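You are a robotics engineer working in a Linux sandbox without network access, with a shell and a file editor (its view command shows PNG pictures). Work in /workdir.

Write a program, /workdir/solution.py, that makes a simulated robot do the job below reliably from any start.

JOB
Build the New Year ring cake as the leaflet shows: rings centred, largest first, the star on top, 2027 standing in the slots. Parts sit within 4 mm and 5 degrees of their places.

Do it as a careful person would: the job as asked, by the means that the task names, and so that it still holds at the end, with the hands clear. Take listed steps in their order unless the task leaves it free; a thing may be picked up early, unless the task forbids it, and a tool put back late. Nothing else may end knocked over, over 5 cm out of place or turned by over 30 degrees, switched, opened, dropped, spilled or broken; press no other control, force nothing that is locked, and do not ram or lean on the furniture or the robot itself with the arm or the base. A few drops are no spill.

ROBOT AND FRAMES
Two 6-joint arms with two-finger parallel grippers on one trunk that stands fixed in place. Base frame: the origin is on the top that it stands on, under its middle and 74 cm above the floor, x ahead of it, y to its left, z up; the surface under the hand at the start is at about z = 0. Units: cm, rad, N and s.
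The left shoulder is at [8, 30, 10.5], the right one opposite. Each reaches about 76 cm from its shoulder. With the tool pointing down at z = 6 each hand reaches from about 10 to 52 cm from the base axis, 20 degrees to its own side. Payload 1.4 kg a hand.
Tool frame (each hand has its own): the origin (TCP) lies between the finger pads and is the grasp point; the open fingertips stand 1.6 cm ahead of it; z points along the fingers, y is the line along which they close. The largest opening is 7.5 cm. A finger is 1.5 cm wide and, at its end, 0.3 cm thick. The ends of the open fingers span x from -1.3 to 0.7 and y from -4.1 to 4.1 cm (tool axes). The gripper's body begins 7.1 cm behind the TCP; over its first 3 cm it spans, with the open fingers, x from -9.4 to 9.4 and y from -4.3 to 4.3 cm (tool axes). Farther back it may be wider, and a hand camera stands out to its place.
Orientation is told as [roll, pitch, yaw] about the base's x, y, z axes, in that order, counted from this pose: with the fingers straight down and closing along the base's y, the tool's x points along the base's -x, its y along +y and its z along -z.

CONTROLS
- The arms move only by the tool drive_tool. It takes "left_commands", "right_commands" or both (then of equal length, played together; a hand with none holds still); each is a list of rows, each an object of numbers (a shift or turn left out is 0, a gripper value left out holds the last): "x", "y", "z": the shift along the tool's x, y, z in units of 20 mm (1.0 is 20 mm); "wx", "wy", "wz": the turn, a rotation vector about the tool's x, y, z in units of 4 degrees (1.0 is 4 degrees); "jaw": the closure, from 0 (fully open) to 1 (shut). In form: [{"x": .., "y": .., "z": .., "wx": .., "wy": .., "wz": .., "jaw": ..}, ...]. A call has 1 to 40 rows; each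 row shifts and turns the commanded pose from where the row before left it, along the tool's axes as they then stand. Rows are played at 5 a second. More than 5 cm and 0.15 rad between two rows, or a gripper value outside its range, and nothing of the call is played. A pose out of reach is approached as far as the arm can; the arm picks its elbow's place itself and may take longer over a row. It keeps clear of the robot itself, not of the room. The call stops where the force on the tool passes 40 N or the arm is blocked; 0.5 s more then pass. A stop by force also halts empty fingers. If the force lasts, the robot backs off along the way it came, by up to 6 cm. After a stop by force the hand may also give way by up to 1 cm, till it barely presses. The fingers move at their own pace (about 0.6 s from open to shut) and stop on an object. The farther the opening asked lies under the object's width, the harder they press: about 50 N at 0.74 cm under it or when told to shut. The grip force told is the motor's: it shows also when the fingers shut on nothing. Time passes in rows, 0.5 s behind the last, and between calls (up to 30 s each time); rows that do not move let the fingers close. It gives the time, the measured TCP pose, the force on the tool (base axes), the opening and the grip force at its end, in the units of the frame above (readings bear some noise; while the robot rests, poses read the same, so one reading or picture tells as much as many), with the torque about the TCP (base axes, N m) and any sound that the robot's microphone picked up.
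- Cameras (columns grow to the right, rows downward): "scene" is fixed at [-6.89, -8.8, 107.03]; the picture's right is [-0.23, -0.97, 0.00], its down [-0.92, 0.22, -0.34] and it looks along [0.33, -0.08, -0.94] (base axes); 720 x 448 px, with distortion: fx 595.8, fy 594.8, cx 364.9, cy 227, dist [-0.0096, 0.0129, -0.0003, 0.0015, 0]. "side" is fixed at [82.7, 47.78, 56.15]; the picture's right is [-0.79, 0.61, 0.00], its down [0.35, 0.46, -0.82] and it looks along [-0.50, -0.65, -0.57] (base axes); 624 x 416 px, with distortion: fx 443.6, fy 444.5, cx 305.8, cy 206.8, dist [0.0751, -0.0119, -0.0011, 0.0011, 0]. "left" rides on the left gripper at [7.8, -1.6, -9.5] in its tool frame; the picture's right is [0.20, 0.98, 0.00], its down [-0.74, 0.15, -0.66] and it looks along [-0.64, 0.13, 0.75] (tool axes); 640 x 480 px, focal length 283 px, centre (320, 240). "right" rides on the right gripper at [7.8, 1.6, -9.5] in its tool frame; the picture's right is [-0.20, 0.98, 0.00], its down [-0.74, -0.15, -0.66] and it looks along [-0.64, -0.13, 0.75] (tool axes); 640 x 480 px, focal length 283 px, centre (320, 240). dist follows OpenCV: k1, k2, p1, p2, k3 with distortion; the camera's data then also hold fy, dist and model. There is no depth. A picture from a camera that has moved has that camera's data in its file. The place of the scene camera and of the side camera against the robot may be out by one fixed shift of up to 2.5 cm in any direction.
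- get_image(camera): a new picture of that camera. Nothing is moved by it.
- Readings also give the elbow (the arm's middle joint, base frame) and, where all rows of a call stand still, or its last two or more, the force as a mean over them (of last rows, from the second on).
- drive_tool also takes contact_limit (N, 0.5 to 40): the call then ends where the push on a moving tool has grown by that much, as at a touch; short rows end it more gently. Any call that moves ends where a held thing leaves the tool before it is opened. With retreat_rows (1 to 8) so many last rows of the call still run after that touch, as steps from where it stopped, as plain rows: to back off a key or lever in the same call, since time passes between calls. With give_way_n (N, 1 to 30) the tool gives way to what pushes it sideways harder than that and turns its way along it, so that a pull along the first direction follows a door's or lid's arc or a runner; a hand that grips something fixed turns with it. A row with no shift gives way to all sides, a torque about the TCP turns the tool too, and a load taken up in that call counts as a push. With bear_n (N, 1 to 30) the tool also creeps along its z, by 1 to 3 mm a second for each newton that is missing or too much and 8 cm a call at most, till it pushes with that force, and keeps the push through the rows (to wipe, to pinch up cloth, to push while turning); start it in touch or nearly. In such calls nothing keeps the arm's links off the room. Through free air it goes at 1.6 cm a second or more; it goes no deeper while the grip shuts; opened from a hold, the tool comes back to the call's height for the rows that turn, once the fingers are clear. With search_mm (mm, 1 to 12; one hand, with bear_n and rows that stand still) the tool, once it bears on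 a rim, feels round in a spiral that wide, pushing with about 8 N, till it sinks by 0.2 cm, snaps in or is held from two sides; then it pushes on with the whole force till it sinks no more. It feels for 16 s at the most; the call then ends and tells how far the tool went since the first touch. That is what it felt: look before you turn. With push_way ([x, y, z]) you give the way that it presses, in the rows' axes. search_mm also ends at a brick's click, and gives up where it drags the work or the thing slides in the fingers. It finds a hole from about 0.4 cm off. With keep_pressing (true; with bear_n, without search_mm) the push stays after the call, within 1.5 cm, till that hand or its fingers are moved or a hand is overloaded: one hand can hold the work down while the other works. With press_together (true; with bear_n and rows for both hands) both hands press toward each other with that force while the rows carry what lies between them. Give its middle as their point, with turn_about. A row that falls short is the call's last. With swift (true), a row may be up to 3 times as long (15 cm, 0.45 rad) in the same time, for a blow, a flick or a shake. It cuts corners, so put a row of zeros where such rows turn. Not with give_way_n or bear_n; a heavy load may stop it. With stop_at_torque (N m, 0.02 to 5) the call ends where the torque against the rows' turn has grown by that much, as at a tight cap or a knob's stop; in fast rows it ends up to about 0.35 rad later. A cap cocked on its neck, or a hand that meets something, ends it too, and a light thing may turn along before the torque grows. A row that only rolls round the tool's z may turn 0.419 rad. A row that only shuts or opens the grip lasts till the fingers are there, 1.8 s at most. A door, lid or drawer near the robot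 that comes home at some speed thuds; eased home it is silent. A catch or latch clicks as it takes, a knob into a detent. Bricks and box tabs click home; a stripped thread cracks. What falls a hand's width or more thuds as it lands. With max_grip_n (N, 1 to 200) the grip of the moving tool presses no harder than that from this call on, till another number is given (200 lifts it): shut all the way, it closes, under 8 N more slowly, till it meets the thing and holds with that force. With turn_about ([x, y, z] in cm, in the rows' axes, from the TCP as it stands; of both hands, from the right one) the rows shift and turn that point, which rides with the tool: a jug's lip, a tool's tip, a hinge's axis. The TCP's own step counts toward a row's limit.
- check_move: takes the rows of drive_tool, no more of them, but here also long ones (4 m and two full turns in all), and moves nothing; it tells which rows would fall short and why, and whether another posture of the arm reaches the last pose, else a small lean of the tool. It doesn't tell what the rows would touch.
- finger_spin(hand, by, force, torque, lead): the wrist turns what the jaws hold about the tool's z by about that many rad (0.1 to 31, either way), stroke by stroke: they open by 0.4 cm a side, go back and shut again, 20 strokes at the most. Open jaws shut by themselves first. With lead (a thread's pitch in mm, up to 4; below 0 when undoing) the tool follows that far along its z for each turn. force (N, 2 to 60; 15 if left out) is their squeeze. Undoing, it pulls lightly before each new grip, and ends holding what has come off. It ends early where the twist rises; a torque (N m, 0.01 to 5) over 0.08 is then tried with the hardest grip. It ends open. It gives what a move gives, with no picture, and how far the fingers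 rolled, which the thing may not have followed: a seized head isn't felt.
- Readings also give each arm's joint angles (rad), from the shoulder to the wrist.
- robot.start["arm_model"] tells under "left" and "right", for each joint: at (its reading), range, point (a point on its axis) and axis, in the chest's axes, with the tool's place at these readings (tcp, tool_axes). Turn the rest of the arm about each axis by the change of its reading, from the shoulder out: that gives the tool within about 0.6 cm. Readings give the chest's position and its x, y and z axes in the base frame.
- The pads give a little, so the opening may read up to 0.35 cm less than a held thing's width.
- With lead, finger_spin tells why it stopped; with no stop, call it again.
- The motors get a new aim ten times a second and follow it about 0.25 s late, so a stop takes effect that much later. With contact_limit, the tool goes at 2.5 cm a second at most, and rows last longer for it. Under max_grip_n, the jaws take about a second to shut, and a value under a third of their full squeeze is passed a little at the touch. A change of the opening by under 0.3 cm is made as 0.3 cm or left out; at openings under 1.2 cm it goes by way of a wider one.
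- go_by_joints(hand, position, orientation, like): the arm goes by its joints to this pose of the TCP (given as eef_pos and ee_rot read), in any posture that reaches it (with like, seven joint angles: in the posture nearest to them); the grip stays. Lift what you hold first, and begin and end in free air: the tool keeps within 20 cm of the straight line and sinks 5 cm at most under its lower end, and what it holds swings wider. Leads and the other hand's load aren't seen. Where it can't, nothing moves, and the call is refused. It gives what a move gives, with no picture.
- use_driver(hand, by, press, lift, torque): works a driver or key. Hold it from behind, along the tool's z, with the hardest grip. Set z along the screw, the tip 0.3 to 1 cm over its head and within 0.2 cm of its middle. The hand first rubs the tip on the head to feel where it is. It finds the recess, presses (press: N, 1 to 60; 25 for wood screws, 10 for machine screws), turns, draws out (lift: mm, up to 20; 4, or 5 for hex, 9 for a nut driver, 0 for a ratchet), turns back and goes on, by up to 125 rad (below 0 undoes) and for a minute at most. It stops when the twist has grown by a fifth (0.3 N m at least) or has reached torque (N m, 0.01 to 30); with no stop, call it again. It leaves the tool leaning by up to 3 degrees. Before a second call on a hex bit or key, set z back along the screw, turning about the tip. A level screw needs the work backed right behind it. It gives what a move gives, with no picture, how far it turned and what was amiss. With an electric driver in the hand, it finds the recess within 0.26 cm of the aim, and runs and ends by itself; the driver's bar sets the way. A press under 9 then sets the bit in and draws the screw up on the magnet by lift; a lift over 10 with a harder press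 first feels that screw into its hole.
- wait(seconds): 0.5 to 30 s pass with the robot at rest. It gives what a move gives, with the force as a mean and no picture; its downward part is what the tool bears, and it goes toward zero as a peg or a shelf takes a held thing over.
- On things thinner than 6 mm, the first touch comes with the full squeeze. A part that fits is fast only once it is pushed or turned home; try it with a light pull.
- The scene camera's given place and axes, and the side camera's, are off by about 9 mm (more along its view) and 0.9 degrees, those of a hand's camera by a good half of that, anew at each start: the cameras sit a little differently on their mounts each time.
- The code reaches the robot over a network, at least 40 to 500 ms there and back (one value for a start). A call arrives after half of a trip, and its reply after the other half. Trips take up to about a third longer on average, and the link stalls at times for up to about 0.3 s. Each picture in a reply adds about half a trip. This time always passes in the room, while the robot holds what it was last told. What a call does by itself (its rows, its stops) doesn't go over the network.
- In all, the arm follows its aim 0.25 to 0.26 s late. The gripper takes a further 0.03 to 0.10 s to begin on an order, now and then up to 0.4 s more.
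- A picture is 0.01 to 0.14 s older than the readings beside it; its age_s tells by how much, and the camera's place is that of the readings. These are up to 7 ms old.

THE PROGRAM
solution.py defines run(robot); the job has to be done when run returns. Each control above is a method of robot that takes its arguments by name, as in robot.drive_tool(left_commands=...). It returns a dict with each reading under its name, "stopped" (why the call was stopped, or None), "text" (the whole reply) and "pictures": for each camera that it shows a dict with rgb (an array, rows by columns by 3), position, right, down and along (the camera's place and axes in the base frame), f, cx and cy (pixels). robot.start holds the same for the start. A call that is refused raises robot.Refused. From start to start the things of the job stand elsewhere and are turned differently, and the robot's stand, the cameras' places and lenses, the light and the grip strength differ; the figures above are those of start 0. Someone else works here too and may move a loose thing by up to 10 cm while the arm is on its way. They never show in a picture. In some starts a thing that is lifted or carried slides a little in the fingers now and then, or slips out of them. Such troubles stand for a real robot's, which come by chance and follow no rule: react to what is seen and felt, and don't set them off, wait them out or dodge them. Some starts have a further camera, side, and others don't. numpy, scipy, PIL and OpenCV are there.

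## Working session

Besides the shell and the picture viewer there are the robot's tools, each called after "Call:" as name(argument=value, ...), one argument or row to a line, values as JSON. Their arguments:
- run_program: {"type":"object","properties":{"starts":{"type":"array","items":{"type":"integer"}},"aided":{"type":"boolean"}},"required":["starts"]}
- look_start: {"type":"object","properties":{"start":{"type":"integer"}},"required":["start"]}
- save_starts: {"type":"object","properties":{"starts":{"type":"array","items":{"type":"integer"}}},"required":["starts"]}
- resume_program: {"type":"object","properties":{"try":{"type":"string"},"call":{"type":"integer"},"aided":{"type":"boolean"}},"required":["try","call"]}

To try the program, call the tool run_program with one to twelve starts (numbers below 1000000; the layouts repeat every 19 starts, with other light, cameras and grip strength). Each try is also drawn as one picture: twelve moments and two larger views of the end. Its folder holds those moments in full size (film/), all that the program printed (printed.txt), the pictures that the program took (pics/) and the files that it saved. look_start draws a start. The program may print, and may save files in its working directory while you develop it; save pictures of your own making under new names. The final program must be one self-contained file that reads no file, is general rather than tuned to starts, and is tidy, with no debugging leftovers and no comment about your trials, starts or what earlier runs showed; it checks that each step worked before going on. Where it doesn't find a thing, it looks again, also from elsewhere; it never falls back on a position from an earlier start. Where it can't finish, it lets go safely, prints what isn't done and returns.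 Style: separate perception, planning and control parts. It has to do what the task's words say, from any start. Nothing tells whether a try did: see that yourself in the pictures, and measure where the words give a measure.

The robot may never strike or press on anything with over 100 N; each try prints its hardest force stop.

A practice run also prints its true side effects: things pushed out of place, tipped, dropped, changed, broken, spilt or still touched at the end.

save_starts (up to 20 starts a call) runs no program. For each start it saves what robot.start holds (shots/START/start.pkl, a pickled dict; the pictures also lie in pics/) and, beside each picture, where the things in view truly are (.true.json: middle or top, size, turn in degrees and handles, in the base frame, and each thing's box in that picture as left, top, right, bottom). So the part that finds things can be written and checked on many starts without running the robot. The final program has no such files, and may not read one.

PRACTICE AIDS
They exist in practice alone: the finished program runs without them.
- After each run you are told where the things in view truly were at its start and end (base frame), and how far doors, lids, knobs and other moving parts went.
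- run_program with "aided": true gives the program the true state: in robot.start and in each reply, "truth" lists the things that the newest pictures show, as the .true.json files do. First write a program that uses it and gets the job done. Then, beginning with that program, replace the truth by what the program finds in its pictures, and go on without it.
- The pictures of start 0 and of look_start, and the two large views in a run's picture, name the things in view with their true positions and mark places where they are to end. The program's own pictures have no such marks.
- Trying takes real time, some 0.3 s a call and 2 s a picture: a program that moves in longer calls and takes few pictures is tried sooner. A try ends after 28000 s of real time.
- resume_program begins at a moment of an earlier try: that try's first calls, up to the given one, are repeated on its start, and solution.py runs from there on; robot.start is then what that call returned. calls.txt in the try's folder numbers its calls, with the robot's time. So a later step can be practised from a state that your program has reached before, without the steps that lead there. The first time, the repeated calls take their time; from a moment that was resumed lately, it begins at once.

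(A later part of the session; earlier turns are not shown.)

```bash
cd /workdir; cat src/10_geometry* src/20_arm_model* src/30_parts*
```

```text
"""Builds the New Year ring cake: ten rings, largest first, the star, then 2027.

Lengths are in cm and angles in rad. A pose is a 4 x 4 matrix; most functions also take
stacks of poses. The file has five parts: geometry, models, perception, planning, control.
"""
import copy
import itertools
from dataclasses import dataclass
from functools import cache, cached_property

import cv2
import numpy as np
from scipy.optimize import least_squares
from scipy.spatial import ConvexHull
from scipy.spatial.transform import Rotation

# ======================================================================================
# Geometry
# ======================================================================================

UP = np.array([0.0, 0.0, 1.0])
FINGERS_DOWN = np.diag([-1.0, 1.0, -1.0, 1.0])


def shift(x=0.0, y=0.0, z=0.0):
    x, y, z = np.broadcast_arrays(x, y, z)
    pose = np.tile(np.eye(4), x.shape + (1, 1))
    pose[..., :3, 3] = np.stack([x, y, z], -1)
    return pose


def turn(axis, angle):
    """The pose turned about the x, y or z axis."""
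    i, j = {"x": (1, 2), "y": (2, 0), "z": (0, 1)}[axis]
    pose = np.tile(np.eye(4), np.shape(angle) + (1, 1))
    pose[..., i, i] = pose[..., j, j] = np.cos(angle)
    pose[..., j, i] = np.sin(angle)
    pose[..., i, j] = -np.sin(angle)
    return pose


def upright(x, y, z=0.0, yaw=0.0):
    return shift(x, y, z) @ turn("z", yaw)


def from_step(step):
    """The pose for six numbers: a shift and a rotation vector."""
    step = np.array(step, float)
    pose = shift(step[..., 0], step[..., 1], step[..., 2])
    turned = Rotation.from_rotvec(step[..., 3:].reshape(-1, 3)).as_matrix()
    pose[..., :3, :3] = turned.reshape(step.shape[:-1] + (3, 3))
    return pose


def to_step(pose):
    vector = Rotation.from_matrix(pose[..., :3, :3].reshape(-1, 3, 3)).as_rotvec()
    return np.concatenate([pose[..., :3, 3], vector.reshape(pose.shape[:-2] + (3,))], -1)


def inverse(pose):
    result = np.zeros_like(pose)
    result[..., :3, :3] = np.swapaxes(pose[..., :3, :3], -1, -2)
    result[..., :3, 3:] = -result[..., :3, :3] @ pose[..., :3, 3:]
    result[..., 3, 3] = 1.0
    return result


def apply(pose, points):
    """One point or a list of points, taken from the pose's frame to the outer one."""
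    points = np.asarray(points, float)
    if points.ndim == 1:
        return pose[..., :3, :3] @ points + pose[..., :3, 3]
    return points @ np.swapaxes(pose[..., :3, :3], -1, -2) + pose[..., None, :3, 3]


def origin(pose):
    return pose[..., :3, 3]


def yaw_of(pose):
    return np.arctan2(pose[..., 1, 0], pose[..., 0, 0])


def tilt_of(pose):
    return np.arccos(np.clip(pose[..., 2, 2], -1.0, 1.0))


def levelled(pose, z):
    return upright(pose[0, 3], pose[1, 3], z, yaw_of(pose))


def length(vectors):
    return np.linalg.norm(vectors, axis=-1)


def unit(vectors):
    return vectors / (length(vectors)[..., None] + 1e-12)


def wrap(angle):
    return (angle + np.pi) % (2 * np.pi) - np.pi


def circle(count):
    angle = np.linspace(0, 2 * np.pi, count, endpoint=False)
    return np.stack([np.cos(angle), np.sin(angle), 0 * angle], -1)


def grid(*axes):
    """All combinations of the given values, one array for each axis."""
    return [values.ravel() for values in np.meshgrid(*axes, indexing="ij")]


def span(half, step):
    count = int(np.ceil(half / step - 1e-9))
    return np.arange(-count, count + 1) * step


def spots_about(middle, radius, step):
    offsets = np.stack(grid(span(radius, step), span(radius, step), (0.0,)), -1)
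    return middle + offsets[length(offsets) <= radius]


def between(start, goal, shares):
    """Poses on the straight way from start to goal."""
    return start @ from_step(np.outer(shares, to_step(inverse(start) @ goal)))


# ======================================================================================
# Models: the arm and its hand
# ======================================================================================

SHOULDER = (2.0, 10.5)
UPPER_ARM = 26.4
FOREARM = np.hypot(6.0, 24.5)
FOREARM_CRANK = np.arctan2(6.0, 24.5)
WRIST_LINK = 7.4
WRIST_TO_TOOL = turn("x", -np.pi / 2) @ shift(4.4, 0.0, 16.63)
JOINT_LOW = np.array([-2.58, -1.536, 0.035, -1.536, 0.035, -2.059])
JOINT_HIGH = np.array([2.58, 2.059, 3.054, 1.536, 3.107, 2.059])
FULL_OPENING = 7.5

# Corners of one finger in the tool frame; y counts from its pad.
FINGER = {
    "tip": (0.45, 0.07, 1.74), "nail": (0.60, 0.30, 1.66), "knee": (0.68, 0.75, -1.18),
    "shoulder": (0.68, 2.66, -5.70), "heel": (-0.65, -0.03, 1.37), "back": (-5.02, 0.22, -3.65),
    "root": (0.68, 0.0, -5.70), "far root": (-8.6, 0.0, -5.70), "far shoulder": (-8.6, 2.0, -5.70),
}


def fingertip_height(tool, opening):
    corners = np.array([FINGER[name] for name in ("tip", "nail", "heel")]) + (0, opening / 2, 0)
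    return apply(tool, np.vstack([corners, corners * (1, -1, 1)]))[:, 2].min()


def nominal_mount(side):
    """The pose of a hand's camera in its tool frame."""
    sign = 1.0 if side == "right" else -1.0
    mount = shift(7.8, 1.6 * sign, -9.45)
    mount[:3, :3] = Rotation.from_matrix([[-0.2028 * sign, -0.7382, -0.6433],
                                          [0.9792, -0.1530 * sign, -0.1332 * sign],
                                          [0.0, -0.6570, 0.7539]]).as_matrix()
    return mount


def link_frames(joints):
    """The frames of the six joints and of the tool, from the arm's foot."""
    q = np.moveaxis(np.asarray(joints, float), -1, 0)
    steps = [turn("z", q[0]),
             shift(SHOULDER[0], 0, SHOULDER[1]) @ turn("y", q[1]),
             shift(z=UPPER_ARM) @ turn("y", q[2] - FOREARM_CRANK),
             shift(z=FOREARM) @ turn("y", q[3] + FOREARM_CRANK),
             shift(z=WRIST_LINK) @ turn("x", q[4]),
             turn("y", q[5]),
             WRIST_TO_TOOL]
    return list(itertools.accumulate(steps, np.matmul))


def forward(joints):
    return link_frames(joints)[-1]


def backward(tool):
    """The joint angles for a tool pose (elbow up); NaN where it is out of reach."""
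    wrist = tool @ inverse(WRIST_TO_TOOL)
    x, y, z = np.moveaxis(origin(wrist), -1, 0)
    azimuth = np.arctan2(y, x)
    axes = turn("z", -azimuth) @ wrist
    pitch = np.arctan2(axes[..., 0, 1], axes[..., 2, 1]) % (2 * np.pi)
    swing = np.arccos(np.clip(axes[..., 1, 1], -1, 1))
    roll = np.arctan2(axes[..., 1, 0], -axes[..., 1, 2])
    out = np.hypot(x, y) - SHOULDER[0] - WRIST_LINK * np.sin(pitch)
    up = z - SHOULDER[1] - WRIST_LINK * np.cos(pitch)
    cosine = (out ** 2 + up ** 2 - UPPER_ARM ** 2 - FOREARM ** 2) / (2 * UPPER_ARM * FOREARM)
    bend = np.arccos(np.where(np.abs(cosine) < 1, cosine, np.nan))
    lift = np.arctan2(out, up) - np.arctan2(FOREARM * np.sin(bend),
                                            UPPER_ARM + FOREARM * np.cos(bend))
    elbow = bend + FOREARM_CRANK
    return np.stack([azimuth, lift, elbow, pitch - lift - elbow, swing, roll], -1)


def joint_margin(joints):
    """How far (rad) a posture is from a joint's stop or from the stretched elbow."""
    low = JOINT_LOW + np.array([0, 0, FOREARM_CRANK + 0.25, 0, 0.3, 0])
    high = JOINT_HIGH - np.array([0, 0, 0.15, 0, 0.3, 0])
    margin = np.minimum(joints - low, high - joints).min(-1)
    return np.where(np.isnan(margin), -1.0, margin)


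def self_clearance(joints):
    """How far the hand is from where the robot would stop it for the arm's own shoulder."""
    frames = link_frames(joints)
    spheres = np.array([(x, y, -5.5, 1.7) for x in (-7.8, -4.3, -0.9) for y in (-3.4, 0.0, 3.4)]
                       + [(8.4, y, -10.1, 0.7) for y in (-1.7, 1.7)]
                       + [(3.5, 0, -10.5, 1.7), (-1.3, 0, -12.0, 4.0), (-4.4, 0, -17.0, 4.5)])
    centres = apply(inverse(frames[1]) @ frames[6], spheres[:, :3])
    upper_arm = np.hypot(length(centres[..., :2]), np.minimum(centres[..., 2], 0)) - 4.2
    return (np.minimum(length(centres) - 6.4, upper_arm) - spheres[:, 3]).min(-1)


def gravity_torques(joints):
    """The torque (N m) that the arm's own weight puts on each joint."""
    frames = link_frames(joints)
    places = [origin(frame) for frame in frames]
    weights = [(1, 13.7, (places[1] + places[2]) / 2), (2, 9.8, (places[2] + places[3]) / 2),
               (3, 3.9, places[4]), (5, 7.8, apply(frames[6], (-3.0, 0.0, -11.0)))]
    torques = np.zeros(np.shape(joints))
    for joint, axis in enumerate((2, 1, 1, 1, 0, 1)):
        moment = sum(np.cross(centre - places[joint], -UP) * weight / 100
                     for link, weight, centre in weights if link >= joint)
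        torques[..., joint] = (moment * frames[joint][..., :3, axis]).sum(-1)
    return torques


class Calibration:
    """Maps an arm's joint readings to where its tool and camera truly are.

    The unknowns are the foot's place, joint offsets, sag and play under gravity, and the
    camera's mount. They are fitted to camera poses that were measured on the cake board.
    """

    SPREAD = np.r_[[2.0] * 2, [0.05] * 6, [0.004] * 6, [0.006] * 6, [0.03] * 3, [0.003] * 3]

    def __init__(self, foot, mount):
        self.foot = foot
        self.seen_mount = mount
        self.values = np.zeros(len(self.SPREAD))
        self.sightings = []

    def _parts(self, values=None):
        values = self.values if values is None else values
        return np.split(values, [2, 8, 14, 20])

    def _error(self, torques, values=None):
        _, offset, sag, play, _ = self._parts(values)
        return offset + sag * torques + play * np.tanh(torques / 0.05)

    def base(self, values=None):
        return self.foot @ shift(*self._parts(values)[0])

    def mount(self, values=None):
        return self.seen_mount @ from_step(self._parts(values)[4])

    def true_joints(self, readings):
        return readings + self._error(gravity_torques(readings))

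    def readings(self, true_joints):
        readings = true_joints - self._parts()[1]
        return true_joints - self._error(gravity_torques(readings))

    def tool(self, readings):
        return self.base() @ forward(self.true_joints(readings))

    def camera(self, readings):
        return self.tool(readings) @ self.mount()

    def learn(self, readings, camera, landmark, covariance):
        """Adds a measured camera pose; the covariance is that of the landmark's pose."""
        covariance = covariance + np.diag([0.03] * 3 + [0.001] * 3) ** 2
        weight = np.linalg.cholesky(np.linalg.inv(covariance)).T
        self.sightings.append((readings, gravity_torques(readings), camera, landmark, weight))
        self.fit()

    def fit(self):
        readings, torques, cameras, landmarks, weights = map(np.array, zip(*self.sightings))
        measured = inverse(landmarks) @ cameras

        def misfit(values):
            tools = self.base(values) @ forward(readings + self._error(torques, values))
            steps = to_step(measured @ inverse(tools @ self.mount(values)) @ landmarks)
            return np.r_[(weights @ steps[..., None]).ravel(), values / self.SPREAD]

        self.values = least_squares(misfit, self.values, x_scale=self.SPREAD, loss="soft_l1",
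                                    f_scale=2.0, max_nfev=15).x


# ======================================================================================
# Models: the cake
# ======================================================================================

BOARD_HALF = (12.5, 11.0)
BOARD_TOP = 1.0
DISC_RADIUS = 8.7
DISC_AHEAD = 2.5
DISC_TOP = 1.2
SLOT_AHEAD = -10.25
SLOT_SIDEWAYS = (7.52, 2.51, -2.51, -7.52)
SLOT_FLOOR = 1.2
RAIL_TOP = 1.9
TRAY_TOP = 0.4
RACK_FLOOR = 0.8
RING_COUNT = 10
RING_WALL = 1.5
RING_HEIGHT = 1.4
LEVEL_LEVER = 3.8
PEG_LENGTH = 1.0
YEAR = "2027"


def headings(count, *poses):
    """The poses, each turned to so many directions."""
    turns = turn("z", np.linspace(-np.pi, np.pi, count, endpoint=False))
    return np.concatenate([turns @ pose for pose in poses])


def on_a_ring(pose):
    return pose[2, 3] > DISC_TOP + RING_HEIGHT / 2 and tilt_of(pose) < 0.2


@dataclass
class Grip:
    """A way to hold a part. The fingers close level on the pinch, along its y.

    play lists the angles by which they may tip the part as they close.
    """

    pinch: np.ndarray
    width: float
    opening: float
    below: float
    pitches: np.ndarray
    cost: float = 0.0
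    play: tuple = (0.0,)

    @cached_property
    def poses(self):
        """Tool poses in the part's frame whose fingers end so far below the pinch."""
        corners = np.array([FINGER[name] for name in ("knee", "nail", "tip", "heel", "back")])
        poses = []
        for leaning in turn("y", self.pitches) @ FINGERS_DOWN:
            x, _, z = apply(leaning, corners).T
            lowest = z.argmin()
            edges = [np.interp(z[lowest] + self.below, z[side], x[side])
                     for side in (np.s_[lowest::-1], np.s_[lowest:])]
            poses.append(shift(-np.mean(edges), 0, -z[lowest] - self.below) @ leaning)
        return np.concatenate([self.pinch @ turn("z", yaw) @ poses for yaw in (0.0, np.pi)])


class Part:
    """A part of the cake. Its frame lies under its middle, with z up and x away from its face.

    stances lists the ways in which it may be found on a level surface.
    """

    symmetries = np.eye(4)[None]
    lift = 2.5
    squeeze = 12.0
    squash = 1.0
    swing = 0.0
    aim = 0.3

    def __init__(self, name):
        self.name = name
        self.pose = None
        self.lost = True
        self.moves = 0
        self.nudges = 0
        self.searches = 0

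    def usable_grips(self):
        return self.grips if tilt_of(self.pose) < 0.35 else [self.lying_grip()]

    def grip_from_above(self, point, across, width, below):
        """A grip at this point of the part as it lies, closing along the given line."""
        pinch = shift(*point)
        ahead = unit(np.cross(across, self.pose[2, :3]))
        pinch[:3, :3] = np.transpose([ahead, across, np.cross(ahead, across)])
        return Grip(pinch, width, width + 1.5, below, span(0.8, 0.1))

    def body(self, pose):
        """Spheres (x, y, z, radius) that enclose the part."""
        return np.c_[apply(pose, self.spheres[:, :3]), self.spheres[:, 3]]

    def distance(self, pose, other):
        """How unlike two poses of the part are: in cm, with a turn counted by its reach."""
        steps = to_step(inverse(pose @ self.symmetries) @ other)
        return (length(apply(pose, self.centre) - apply(other, self.centre))
                + self.radius * length(steps[:, 3:]).min())

    def clashes(self, pose, other):
        """Whether the part, at this pose, would be in the same space as the other."""
        apart = length(self.body(pose)[:, None, :3] - other.body(other.pose)[:, :3])
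        return (apart.min(1) < 1.0).mean() > 0.3

    def columns(self, pose):
        """Upright columns (x, y, radius, top) that enclose the part."""
        return [(x, y, radius, z + radius) for x, y, z, radius in self.body(pose)]

    def offset(self, board):
        """How far the part is from its place: sideways, upward and by its turn."""
        steps = to_step(inverse(self.goal(board) @ self.symmetries) @ self.pose)
        aside = length(apply(self.pose, self.centre) - apply(self.goal(board), self.centre)
                       - steps[0, 2] * UP)
        return aside, abs(steps[0, 2]), length(steps[:, 3:]).min()


class Ring(Part):
    """A soft ring. It bears so little squeeze that a large one, held by its wall, would sag
    out of the fingers; so that is swung up about its far side and carried hanging."""

    symmetries = headings(24, np.eye(4))
    centre = RING_HEIGHT / 2 * UP
    squash = 0.88
    aim = 0.24

    def __init__(self, level):
        self.level = level
        self.radius = 8.0 - 0.6 * level
        super().__init__(f"the {2 * self.radius:.1f} cm ring")
        self.middle = self.radius - RING_WALL / 2
        self.waves = 26 - 2 * level
        by_wall = 2 * self.radius > FULL_OPENING - 1.0
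        self.lever = self.middle if by_wall else 0.0
        self.squeeze = 7.5 if by_wall else 3.5
        self.swing = min(np.arccos(LEVEL_LEVER ** 2 / max(self.lever, LEVEL_LEVER) ** 2), 1.15)
        crest = circle(int(6 * self.middle)) * self.middle + self.centre
        self.spheres = np.c_[crest, np.full(len(crest), 0.8)]
        self.stances = np.concatenate([np.eye(4)[None]] + [
            headings(8, shift(z=self.radius * np.sin(tilt)) @ turn("x", tilt))
            for tilt in (0.25, 0.55)])
        width, opening = (RING_WALL, 3.0) if by_wall else (2 * self.radius, FULL_OPENING)
        self.grips, self.shallow_grips = (
            [Grip(shift(0, -self.lever, 0.6), width, opening, below, np.arange(-0.7, 0.25, 0.1))]
            for below in (0.45, 0.25))

    def goal(self, board):
        return board @ shift(DISC_AHEAD, 0, DISC_TOP + self.level * RING_HEIGHT)

    def usable_grips(self):
        return self.shallow_grips if on_a_ring(self.pose) else self.grips

    def far_side(self, squash):
        return (self.middle + self.lever) * squash - self.lever

    def swung(self, shares, squash=squash):
        pivot = shift(0, self.far_side(squash) + 0.4, 0.15)
        return pivot @ turn("x", -self.swing * np.asarray(shares)) @ inverse(pivot)

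    def columns(self, pose):
        x, y, z = origin(pose)
        return [(x, y, self.radius, z + RING_HEIGHT + self.radius * np.sin(tilt_of(pose)))]

    def offset(self, board):
        return *super().offset(board)[:2], tilt_of(self.pose)


class Star(Part):
    symmetries = headings(2, np.eye(4))
    stances = headings(20, np.eye(4), *(shift(z=1.5) @ turn("y", 1.7) @ upright(0, 0, -3.0, roll)
                                        for roll in np.arange(4) * np.pi / 4))
    spheres = np.array([(0, 0, 0.9, 0.9), (0, 0, 1.7, 1.5), (0, 0, 4.6, 2.3)])
    centre = 3.4 * UP
    radius = 2.3
    seat_depth = PEG_LENGTH
    grips = [Grip(shift(z=5.3), 4.3, 6.4, 1.0, np.arange(-1.0, 0.65, 0.1)),
             Grip(upright(0, 0, 4.7, np.pi / 2), 0.7, 3.0, 1.1, np.arange(-0.8, 0.65, 0.1), 1.0)]

    def __init__(self):
        super().__init__("the star")

    def lying_grip(self):
        return self.grip_from_above(1.65 * UP, unit(np.cross(UP, self.pose[2, :3])), 3.4, 0.6)

    def goal(self, board):
        return board @ shift(DISC_AHEAD, 0, DISC_TOP + RING_COUNT * RING_HEIGHT - PEG_LENGTH)


class Figure(Part):
    spheres = np.array([(0, y, z, 0.6) for y in (-1.15, 0, 1.15) for z in (0.6, 3.0, 5.2)])
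    stances = headings(24, np.eye(4), *(shift(z=0.4) @ turn("y", tilt) @ shift(z=-2.9)
                                        for tilt in (np.pi / 2, -np.pi / 2)))
    centre = 2.9 * UP
    radius = 1.8
    lift = 1.7
    seat_depth = RAIL_TOP - SLOT_FLOOR
    # For each digit: the height of its widest place, the middle of that and the width.
    WIDEST = {"0": (3.5, 0.0, 3.3), "2": (4.35, 0.06, 3.15), "7": (5.4, 0.0, 3.38)}

    def __init__(self, digit, slot):
        super().__init__(f"a figure {digit}")
        self.digit = digit
        self.slot = slot
        height, middle, width = self.WIDEST[digit]
        pitches = np.arange(-0.8, 0.65, 0.1)
        self.grips = [Grip(upright(0, 0, 5.35, np.pi / 2), 0.8, 2.6, 0.95, pitches,
                           play=(0.0, -0.06, 0.06, -0.12, 0.12)),
                      Grip(shift(0, middle, height), width, width + 1.3, 0.9, pitches, 1.5)]

    def lying_grip(self):
        height, middle, width = self.WIDEST[self.digit]
        return self.grip_from_above((0, middle, height), np.array([0.0, 1.0, 0.0]), width, 0.3)

    def goal(self, board):
        return board @ shift(SLOT_AHEAD, SLOT_SIDEWAYS[self.slot], SLOT_FLOOR)
```

```bash
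cd /workdir; cat src/40_view* src/42_board* src/44_ring*
```

```text
# ======================================================================================
# Perception: pictures and the fitting of outlines
# ======================================================================================

DOUGH_HUE = np.array([0.34, 0.62])


def blurred(image, sigma=0.7):
    return cv2.GaussianBlur(image.astype(np.float32), (0, 0), sigma)


class View:
    """A picture, its camera's pose in the world and the pixels that the hand hides."""

    def __init__(self, picture, pose):
        self.rgb = picture["rgb"].astype(np.float32)
        self.pose = pose
        self.focal = np.array([picture["f"], picture.get("fy", picture["f"])])
        self.centre = np.array([picture["cx"], picture["cy"]]) - 0.5
        self.distortion = picture.get("dist", [0.0, 0.0])
        self.hidden = np.ones(self.rgb.shape[:2], np.uint8)
        self.hidden[4:-4, 4:-4] = 0

    @property
    def eye(self):
        return origin(self.pose)

    def moved(self, correction=np.eye(4)):
        """A copy with a corrected pose, in which more can be hidden."""
        view = copy.copy(self)
        view.pose, view.hidden = correction @ self.pose, self.hidden.copy()
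        return view

    @cached_property
    def colour(self):
        return blurred(self.rgb, 0.5)

    @cached_property
    def warmth(self):
        """Red against blue, free of shading: high on cake and gold, low on slate and trays."""
        red, blue = self.rgb[..., 0], self.rgb[..., 2]
        return blurred((red - blue) / (red + blue + 20))

    @cached_property
    def slate(self):
        """1 on what is dark and cold."""
        return np.clip(1.5 - self.warmth / 0.06, 0, 1) * np.clip(3.5 - self.brightness / 0.2, 0, 1)

    @cached_property
    def glow(self):
        """Red less blue in linear light, in which a blurred edge keeps its place."""
        linear = (self.rgb / 255) ** 2.2
        return blurred(linear[..., 0] - linear[..., 2])

    @cached_property
    def hue(self):
        """Red against green and green against blue, as logarithms."""
        levels = np.log(blurred(self.rgb) + 6)
        return levels[..., :2] - levels[..., 1:]

    @cached_property
    def levels(self):
        return np.log(blurred(self.rgb, 0.6) + 25)

    @cached_property
    def dough(self):
        """About 1 on the rings, half that on gold and wood, and 0 on grey and in deep shade."""
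        tint = np.clip((self.hue / DOUGH_HUE).min(2), 0, 1.2)
        lit = np.percentile(self.brightness[tint >= np.percentile(tint, 90)], 70)
        return tint * np.clip(2 * self.brightness / lit - 0.5, 0, 1)

    @cached_property
    def blue(self):
        return np.log(blurred(self.rgb[..., 2], 0.6) + 20)

    @cached_property
    def cocoa(self):
        """High on what is dark and reddish."""
        return self.hue @ np.float32([0.8, -0.3]) - 0.4 * np.log(blurred(self.rgb[..., 1]) + 20)

    @cached_property
    def golden(self):
        return self.hue[..., 1] - 0.5 * self.hue[..., 0]

    @cached_property
    def icing(self):
        """High on and near thin white lines."""
        lines = cv2.morphologyEx(self.blue, cv2.MORPH_TOPHAT, np.ones((7, 7), np.uint8))
        return blurred(np.clip(lines / 0.3, 0, 1), 2.0)

    @cached_property
    def brightness(self):
        return blurred(self.rgb.max(2) / 255, 0.6)

    @cached_property
    def edge_maps(self):
        """For eight directions, how clearly an edge across them is near: finely and roughly."""
        slopes = np.stack([cv2.Sobel(self.levels, -1, *order) / 4 for order in ((1, 0), (0, 1))], -1)
        size = length(slopes.reshape(*slopes.shape[:2], 6)) + 1e-6
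        alignments = length(np.swapaxes(slopes @ np.float32(circle(16)[:8, :2].T), 2, 3))
        edges = (alignments / size[..., None]) ** 8 * np.clip(size / 0.15 - 0.4, 0, 1)[..., None]
        maps = np.array([blurred(cv2.dilate(edges, np.ones((width, width))), 0.5 * width + 0.5)
                         for width in (1, 3)])
        return maps - 0.7 * maps.mean(-1, keepdims=True)

    def edge_match(self, pixels, normals, roughly):
        directions = np.round(np.arctan2(normals[:, 1], normals[:, 0]) * 8 / np.pi).astype(int) % 8
        return self.edge_maps[int(roughly)][(*self.indices(pixels), directions)]

    def pixels(self, points):
        local = apply(inverse(self.pose), points)
        flat = local[..., :2] / np.maximum(local[..., 2:], 0.5)
        if self.distortion[0]:
            square = np.minimum((flat ** 2).sum(-1, keepdims=True), 1.5)
            flat = flat * (1 + self.distortion[0] * square + self.distortion[1] * square ** 2)
        return flat * self.focal + self.centre

    def indices(self, pixels):
        rows, columns = self.hidden.shape
        return (np.clip(pixels[..., 1] + 0.5, 0, rows - 1).astype(int),
                np.clip(pixels[..., 0] + 0.5, 0, columns - 1).astype(int))

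    def nearest(self, image, pixels):
        return image[self.indices(pixels)]

    def sample(self, image, pixels):
        return cv2.remap(image, pixels.astype(np.float32), None, cv2.INTER_LINEAR,
                         borderMode=cv2.BORDER_REPLICATE)

    def shows(self, pixels):
        return self.nearest(self.hidden, pixels) == 0

    def hide(self, points, border=3):
        """Marks the pixels that a convex body with these corners covers."""
        hull = cv2.convexHull(np.clip(self.pixels(points), -3000, 3000).round().astype(np.int32))
        cv2.fillPoly(self.hidden, [hull], 1)
        cv2.polylines(self.hidden, [hull], True, 1, 2 * border + 1)

    def hide_hand(self, tool, opening):
        for sign, names in itertools.product((-1, 1), (
                ("tip", "nail", "knee", "heel", "back"),
                ("knee", "shoulder", "back", "root", "far root", "far shoulder"))):
            corners = np.array([FINGER[name] for name in names])
            self.hide(apply(tool, (corners + (0, opening / 2, 0)) * (1, sign, 1)))
        self.hide(apply(tool, np.stack(grid((-8.8, 0.0), (-6.5, 6.5), (-12.0, -5.4)), -1)))


@dataclass
class Outline:
    """Points on a thing's edges, the edges' directions, the way inward and each edge's kind."""

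    points: np.ndarray
    along: np.ndarray
    inward: np.ndarray
    kind: np.ndarray = 0

    def __post_init__(self):
        self.kind = np.broadcast_to(self.kind, len(self.points))

    @staticmethod
    def line(start, end, inward, count, trim=0.1, kind=0):
        start, end = np.array(start, float), np.array(end, float)
        shares = trim + (1 - 2 * trim) * (np.arange(count) + 0.5) / count
        return Outline(start + np.outer(shares, end - start),
                       np.tile(unit(end - start), (count, 1)), np.tile(inward, (count, 1)), kind)

    @staticmethod
    def join(pieces):
        return Outline(*map(np.concatenate, zip(*(vars(piece).values() for piece in pieces))))

    def __getitem__(self, chosen):
        return Outline(*(values[chosen] for values in vars(self).values()))

    def thinned(self, count):
        return self[np.linspace(0, len(self.points) - 1, min(count, len(self.points))).astype(int)]

    def seen_in(self, view, pose):
        """The pixels of the points, and unit normals there that point inward."""
        pixels = view.pixels(apply(pose, self.points))
        along = unit(view.pixels(apply(pose, self.points + 0.01 * self.along)) - pixels)
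        inward = view.pixels(apply(pose, self.points + 0.01 * self.inward)) - pixels
        normals = along[:, ::-1] * (1, -1)
        return pixels, normals * np.where((normals * inward).sum(1) < 0, -1, 1)[:, None]


def outline_in(view, model, pose):
    """What the view shows of a model's outline."""
    outline = model.outline(apply(np.linalg.inv(pose), view.eye))
    return outline[view.shows(view.pixels(apply(pose, outline.points)))]


@dataclass
class Fit:
    """A measured pose, and how many of the outline's visible points bear it out."""

    pose: np.ndarray
    values: np.ndarray
    covariance: np.ndarray = None
    count: int = 0
    share: float = 0.0
    support: float = 0.0

    @property
    def sound(self):
        return self.share > 0.55 and self.count > 25


def scan(view, image, pixels, normals, reach, margin):
    """The image along each normal, in half pixels, out to reach and a margin more."""
    offsets = np.arange(-reach - margin, reach + margin + 0.01, 0.5)
    return view.sample(image, pixels[:, None] + normals[:, None] * offsets[:, None])


def find_peaks(values):
    """For each scan, the offset (px) of its peak from its middle, and the peak's height."""
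    best = values.argmax(1)
    inner = np.clip(best, 1, values.shape[1] - 2)
    before, peak, after = (values[np.arange(len(best)), inner + k] for k in (-1, 0, 1))
    fraction = np.clip(0.5 * (before - after) / np.minimum(before - 2 * peak + after, -1e-9), -1, 1)
    return (inner + fraction - (values.shape[1] - 1) / 2) / 2, np.where(best == inner, peak, 0.0)


def find_steps(view, image, pixels, normals, reach):
    profile = scan(view, image, pixels, normals, reach, 1)
    return find_peaks(profile[:, 4:] - profile[:, :-4])


def centred(view, pixels, normals, offsets):
    """The offsets, moved to where the colour is half way between the edge's two sides."""
    colours = scan(view, view.colour, pixels + normals * offsets[:, None], normals, 2, 0)
    colours = colours - colours[:, :1]
    shares = (colours * colours[:, -1:]).sum(-1) / ((colours[:, -1:] ** 2).sum(-1) + 1e-6)
    return offsets + 2 - np.trapezoid(np.clip(shares, 0, 1), dx=0.5)


def around(pose):
    return lambda values: pose @ from_step(values)


def fit_outline(view, model, place, spread, reaches, values=None):
    """Moves a model till its outline lies on the picture's edges.

    place gives the model's pose for some values, which are expected within spread of zero.
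    reaches are the distances (px) within which edges are sought, round by round.
    """
    spread = np.asarray(spread, float)
    values = np.zeros(len(spread)) if values is None else values
    stiffness = np.diag(spread ** -2)
    for reach in reaches:
        pose = place(values)
        outline = outline_in(view, model, pose)
        if len(outline.points) < 8:
            return Fit(pose, values)
        pixels, normals = outline.seen_in(view, pose)
        offsets, found = model.edges(view, pose, outline, pixels, normals, reach)
        targets = pixels + normals * offsets[:, None]
        scale = max(model.roughness, reach / 5)
        for _ in range(4):
            poses = place(values + 1e-4 * np.eye(len(values) + 1, len(values), -1))
            errors = ((targets - view.pixels(apply(poses, outline.points))) * normals).sum(-1)
            error, slope = errors[0], (errors[0] - errors[1:]) / 1e-4
            weighted = slope * found / (1 + (error / scale) ** 2) / (2 * scale) ** 2
            information = weighted @ slope.T + stiffness
            values = values + np.linalg.solve(information, weighted @ error - stiffness @ values)
    agreeing = found & (np.abs(error) < 2 * model.roughness)
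    closeness = found / (1 + (error / model.roughness / 1.5) ** 2)
    return Fit(place(values), values, np.linalg.inv(information), agreeing.sum(), agreeing.mean(),
               closeness.sum() * closeness.mean())


def search(view, model, place, spread, leads=1):
    """The values within spread for which the model scores best, by ever narrower draws
    about each of the best first ones."""
    def draw(best, share, count):
        outline = model.outline(apply(np.linalg.inv(place(best[0])), view.eye))
        outline = outline.thinned(130)
        drawn = best[np.arange(count) % len(best)]
        drawn = np.vstack([best, drawn + random.normal(size=drawn.shape) * spread * share])
        return drawn[np.argsort(-model.score(view, outline, place(drawn)))]

    random = np.random.default_rng(0)
    first = draw(np.zeros((1, len(spread))), 1.0, 2000)
    return [draw(draw(first[lead:4 * leads:leads], 0.35, 600)[:8], 0.12, 400)[0]
            for lead in range(leads)]


def best_of(fits):
    return max(fits, key=lambda fit: fit.support)


def mean_shown(view, pixels, values):
    """The mean over the points in view; at least half of all points count."""
    shown = view.shows(pixels)
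    return (values * shown).sum(-1) / np.maximum(shown.sum(-1), 0.5 * shown.shape[-1] + 1e-9)


def contrast(view, image, outline, poses, depth, limits=(-np.inf, np.inf)):
    """For each pose, the mean rise of the image across the outline."""
    inner, outer = (view.pixels(apply(poses, outline.points + sign * depth * outline.inward))
                    for sign in (1, -1))
    rise = np.clip(view.nearest(image, inner) - view.nearest(image, outer), *limits)
    return mean_shown(view, inner, rise * view.shows(outer))


# ======================================================================================
# Perception: the fingers and the board
# ======================================================================================

WORKPLACE = np.array([30.0, 0.0, 0.0])
REACH = 85.0


class FingerModel:
    """The silhouettes of both open fingers in the tool frame."""

    roughness = 0.4
    EDGES = (("tip", "nail", 2, (0, 0, 1)), ("nail", "knee", 8, (0, 1, 0)),
             ("knee", "shoulder", 16, (0, 1, 0)), ("tip", "heel", 5, (0, -1, 0)),
             ("heel", "back", 16, (0, -1, 0)))

    def __init__(self, opening):
        self.opening = opening

    def outline(self, eye):
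        pieces = []
        for sign, (start, end, count, outward) in itertools.product((-1, 1), self.EDGES):
            ends = (np.array([FINGER[start], FINGER[end]]) + (0, self.opening / 2, 0))
            pieces.append(Outline.line(*ends * (1, sign, 1), np.multiply(outward, (1, sign, 1)),
                                       count))
        return Outline.join(pieces)

    def edges(self, view, pose, outline, pixels, normals, reach):
        offsets, size = find_steps(view, view.brightness, pixels, normals, reach)
        return offsets, size > 0.05


def measure_mount(pictures, side, opening):
    """The camera's pose in the tool frame, from the fingers as it sees them in every picture."""
    blend = dict(pictures[0], rgb=np.mean([picture["rgb"] for picture in pictures], 0))
    view = View(blend, nominal_mount(side))
    model = FingerModel(opening)
    shifts = shift(*grid(span(1.8, 0.15), span(1.8, 0.15), span(1.8, 0.3)))
    scores = contrast(view, np.minimum(view.brightness, 0.55), model.outline(None), shifts, 0.15)
    fit = fit_outline(view, model, from_step, [1.0] * 3 + [0.008] * 3, (6, 4, 3, 2, 2),
                      to_step(shifts[scores.argmax()]))
    return inverse(fit.pose) @ view.pose, fit.share


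class BoardModel:
    """The slate board with its gold disc, and with so many rings hiding a part of it."""

    roughness = 0.35

    def __init__(self, rings=0):
        self.levels = np.arange(rings)
        spots = np.stack(grid(np.arange(-8.0, 12.0), np.arange(-10.0, 11.0, 2.0), (BOARD_TOP,)), -1)
        self.slate = spots[np.hypot(spots[:, 0] - DISC_AHEAD, spots[:, 1]) > DISC_RADIUS + 0.8]

    def in_sight(self, eye, points):
        heights = DISC_TOP + (self.levels + 0.6) * RING_HEIGHT
        shares = (heights[:, None] - points[:, 2]) / (eye[2] - points[:, 2])
        crossings = points + shares[..., None] * (eye - points) - (DISC_AHEAD, 0, 0)
        return (length(crossings[..., :2]) > 8.3 - 0.6 * self.levels[:, None]).all(0)

    def outline(self, eye):
        radial = circle(120)
        pieces = [Outline(radial * DISC_RADIUS + (DISC_AHEAD, 0, BOARD_TOP + 0.08),
                          np.cross(UP, radial), -radial)]
        for outward in circle(4):
            middle = outward * (*BOARD_HALF, 0)
            half = np.cross(UP, outward) * (*BOARD_HALF, 0)
            if (eye - middle) @ outward < 0:
                middle = middle + BOARD_TOP * UP
            else:
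                middle = middle + (BOARD_TOP - 0.87) * UP
            pieces.append(Outline.line(middle - half, middle + half, outward, 40, 0.02))
        outline = Outline.join(pieces)
        return outline[self.in_sight(eye, outline.points)]

    def edges(self, view, pose, outline, pixels, normals, reach):
        image, least = (view.glow, 0.025) if reach < 5 else (view.warmth, 0.05)
        offsets, size = find_steps(view, image, pixels, normals, reach)
        return offsets, size > least

    def score(self, view, outline, poses):
        eye = apply(inverse(poses[0]), view.eye)
        slate = view.pixels(apply(poses, self.slate[self.in_sight(eye, self.slate)]))
        return (mean_shown(view, slate, view.nearest(view.slate, slate))
                - contrast(view, view.slate, outline, poses, 0.8))


def measure_board(view, board, rings, shift_doubt, turn_doubt):
    """The board's pose as a view has it whose own pose is in so much doubt."""
    def place(values):
        return view.pose @ from_step(values) @ inverse(view.pose) @ board

    model, spread = BoardModel(rings), np.repeat([shift_doubt, turn_doubt], 3)
    if shift_doubt < 0.5:
        return fit_outline(view, model, place, spread, (5, 3, 2))
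    return fit_outline(view, model, around(place(*search(view, model, place, spread))),
                       [3.0] * 3 + [0.1] * 3, (12, 8, 4, 3, 2))


def find_board(view):
    """The board's pose as a fixed camera has it, or None."""
    model, spots = BoardModel(), spots_about(WORKPLACE, REACH, 1.0)
    radial = circle(24)
    disc = Outline(radial * DISC_RADIUS + BOARD_TOP * UP, np.cross(UP, radial), -radial)
    poses = shift(*spots.T)
    scores = (contrast(view, view.golden, disc, poses, 1.0, (-0.5, 0.5))
              - contrast(view, view.slate, disc, poses, 1.0))
    poses = poses[scores.argmax()] @ headings(90, shift(-DISC_AHEAD))
    board = poses[model.score(view, model.outline(100 * UP), poses).argmax()]
    fit = fit_outline(view, model, around(board), [2.0, 2.0, 3.0, 0.015, 0.015, 0.1],
                      (8, 6, 4, 3, 2, 2))
    return fit.pose if fit.sound else None


def fit_calibration(foot, side, shots, opening, board, rings):
    """An arm's calibration from joint readings with pictures of the board, or None."""
    def sighting(shot, doubt):
        readings, picture = shot
        view = View(picture, calibration.camera(readings))
        view.hide_hand(calibration.tool(readings), opening)
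        return view, measure_board(view, board, rings, doubt, doubt / 30)

    mount, share = measure_mount([picture for _, picture in shots], side, opening)
    calibration = Calibration(foot, mount)
    for shot in sorted(shots, key=lambda shot: -sighting(shot, 2.0)[1].count):
        view, fit = sighting(shot, 1.0 if calibration.sightings else 2.0)
        if fit.share > 0.7 and fit.count > 60:
            calibration.learn(shot[0], board @ inverse(fit.pose) @ view.pose, board, fit.covariance)
    return calibration if share > 0.4 and len(calibration.sightings) >= 5 else None


# ======================================================================================
# Perception: rings
# ======================================================================================

SILHOUETTE, ICING = 0, 1


def likeness(hues, hue):
    """1 for the given hue, falling to 0 for others."""
    return np.exp(-0.5 * (((hues - hue) / (0.11, 0.2)) ** 2).sum(-1))


class RingModel:
    """The inner and outer silhouette of a ring, and the wave of icing round its outside.

    Other rings, each given with its place in this ring's frame, may hide a part of that.
    """

    roughness = 0.6
    SECTION = np.array([(-0.15, 0.0), (-0.01, 0.2), (0.0, 0.8), (-0.45, 1.4),
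                        (-1.18, 1.4), (-1.52, 0.82), (-1.5, 0.22), (-1.32, 0.0)])
    WAVE = np.array([(0.01, 0.28), (0.06, 0.47), (0.01, 0.83), (-0.2, 1.21), (-0.33, 1.35)])

    def __init__(self, ring, others=()):
        self.bodies = [(ring, np.zeros(3)), *others]
        self.radius = ring.radius
        self.middle = ring.middle
        self.waves = ring.waves
        self.radial = circle(int(30 + 9 * ring.radius))
        self.crest = self.radial * ring.middle + RING_HEIGHT * UP

    def silhouette(self, eye):
        section = self.SECTION + (self.radius, 0)
        radius, height = section.T
        bearing = np.arctan2(radius - (self.radial @ eye)[:, None], eye[2] - height)
        pieces = []
        for sign in (1, -1):
            touched = section[(sign * bearing).argmax(1)]
            points = self.radial * touched[:, :1] + UP * touched[:, 1:]
            along = unit(np.roll(points, -1, 0) - np.roll(points, 1, 0))
            slope = sign * (sign * bearing).max(1)[:, None]
            inward = -sign * (self.radial * np.cos(slope) + UP * np.sin(slope))
            pieces.append(Outline(points, along, inward, SILHOUETTE))
        return Outline.join(pieces)

    def icing(self, eye):
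        radial = circle(8 * self.waves)
        offset, height = np.tile(self.WAVE[[2, 3, 4, 3, 2, 1, 0, 1]].T, self.waves)
        corners = radial * (self.radius + offset)[:, None] + np.outer(height, UP)
        points = (corners + np.roll(corners, -1, 0)) / 2
        along = unit(np.roll(corners, -1, 0) - corners)
        outward = unit(points - radial * self.middle - 0.6 * UP)
        wave = Outline(points, along, np.cross(along, outward), ICING)
        return wave[(outward * unit(eye - points)).sum(1) > 0.25]

    def outline(self, eye):
        outline = Outline.join([self.silhouette(eye), self.icing(eye)])
        rays = outline.points + np.multiply.outer(np.arange(0.8, 2 * self.radius, 0.4),
                                                  unit(eye - outline.points))
        for ring, place in self.bodies:
            local = rays - place - ring.centre
            covered = np.hypot(length(local[..., :2]) - ring.middle, local[..., 2])
            clear = covered.min(0) > (0.8 if place.any() else 0.64)
            outline, rays = outline[clear], rays[:, clear]
        return outline

    def edges(self, view, pose, outline, pixels, normals, reach):
        crest = view.pixels(apply(pose, self.crest))
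        hues = view.nearest(view.hue, crest)[view.shows(crest)]
        hues = np.vstack([hues[likeness(hues, DOUGH_HUE) > 0.2], DOUGH_HUE])
        dough = np.sqrt(likeness(scan(view, view.hue, pixels, normals, reach, 1),
                                 np.median(hues, 0)))
        levels = scan(view, view.levels, pixels, normals, reach, 1)
        offsets, rise = find_peaks(0.5 * (dough[:, 4:] - dough[:, :-4])
                                   + length(levels[:, 4:] - levels[:, :-4]))
        blue = scan(view, view.blue, pixels, normals, reach, 3)
        lines, height = find_peaks(blue[:, 6:-6] - np.maximum(blue[:, :-12], blue[:, 12:]))
        icing = outline.kind == ICING
        return np.where(icing, lines, offsets), np.where(icing, height > 0.12, rise > 0.15)

    def score(self, view, outline, poses, depth=0.25):
        icing = view.pixels(apply(poses, outline.points[outline.kind == ICING]))
        rim = outline[outline.kind == SILHOUETTE]
        return (0.7 * contrast(view, view.dough, rim, poses, depth + 0.05)
                + contrast(view, view.levels[..., 0], rim, poses, depth, (0.0, 0.8))
                + 0.4 * mean_shown(view, icing, view.nearest(view.icing, icing)))

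    def seek(self, view, place, spread):
        """Fits the ring where it is expected and where a search finds it, and takes the
        best fit. The last value turns its icing."""
        def fit(values):
            scores = self.score(view, outline_in(view, self, place(values)), place(values + turns))
            return fit_outline(view, self, place, np.r_[spread[:-1], 10.0], (8, 5, 3, 2),
                               values + turns[scores.argmax()])

        turns = np.outer(np.arange(16) * np.pi / 8 / self.waves, np.eye(len(spread))[-1])
        found = search(view, self, place, np.r_[spread[:-1], np.pi / self.waves], 3)
        return best_of(map(fit, [0 * spread, *found]))
```

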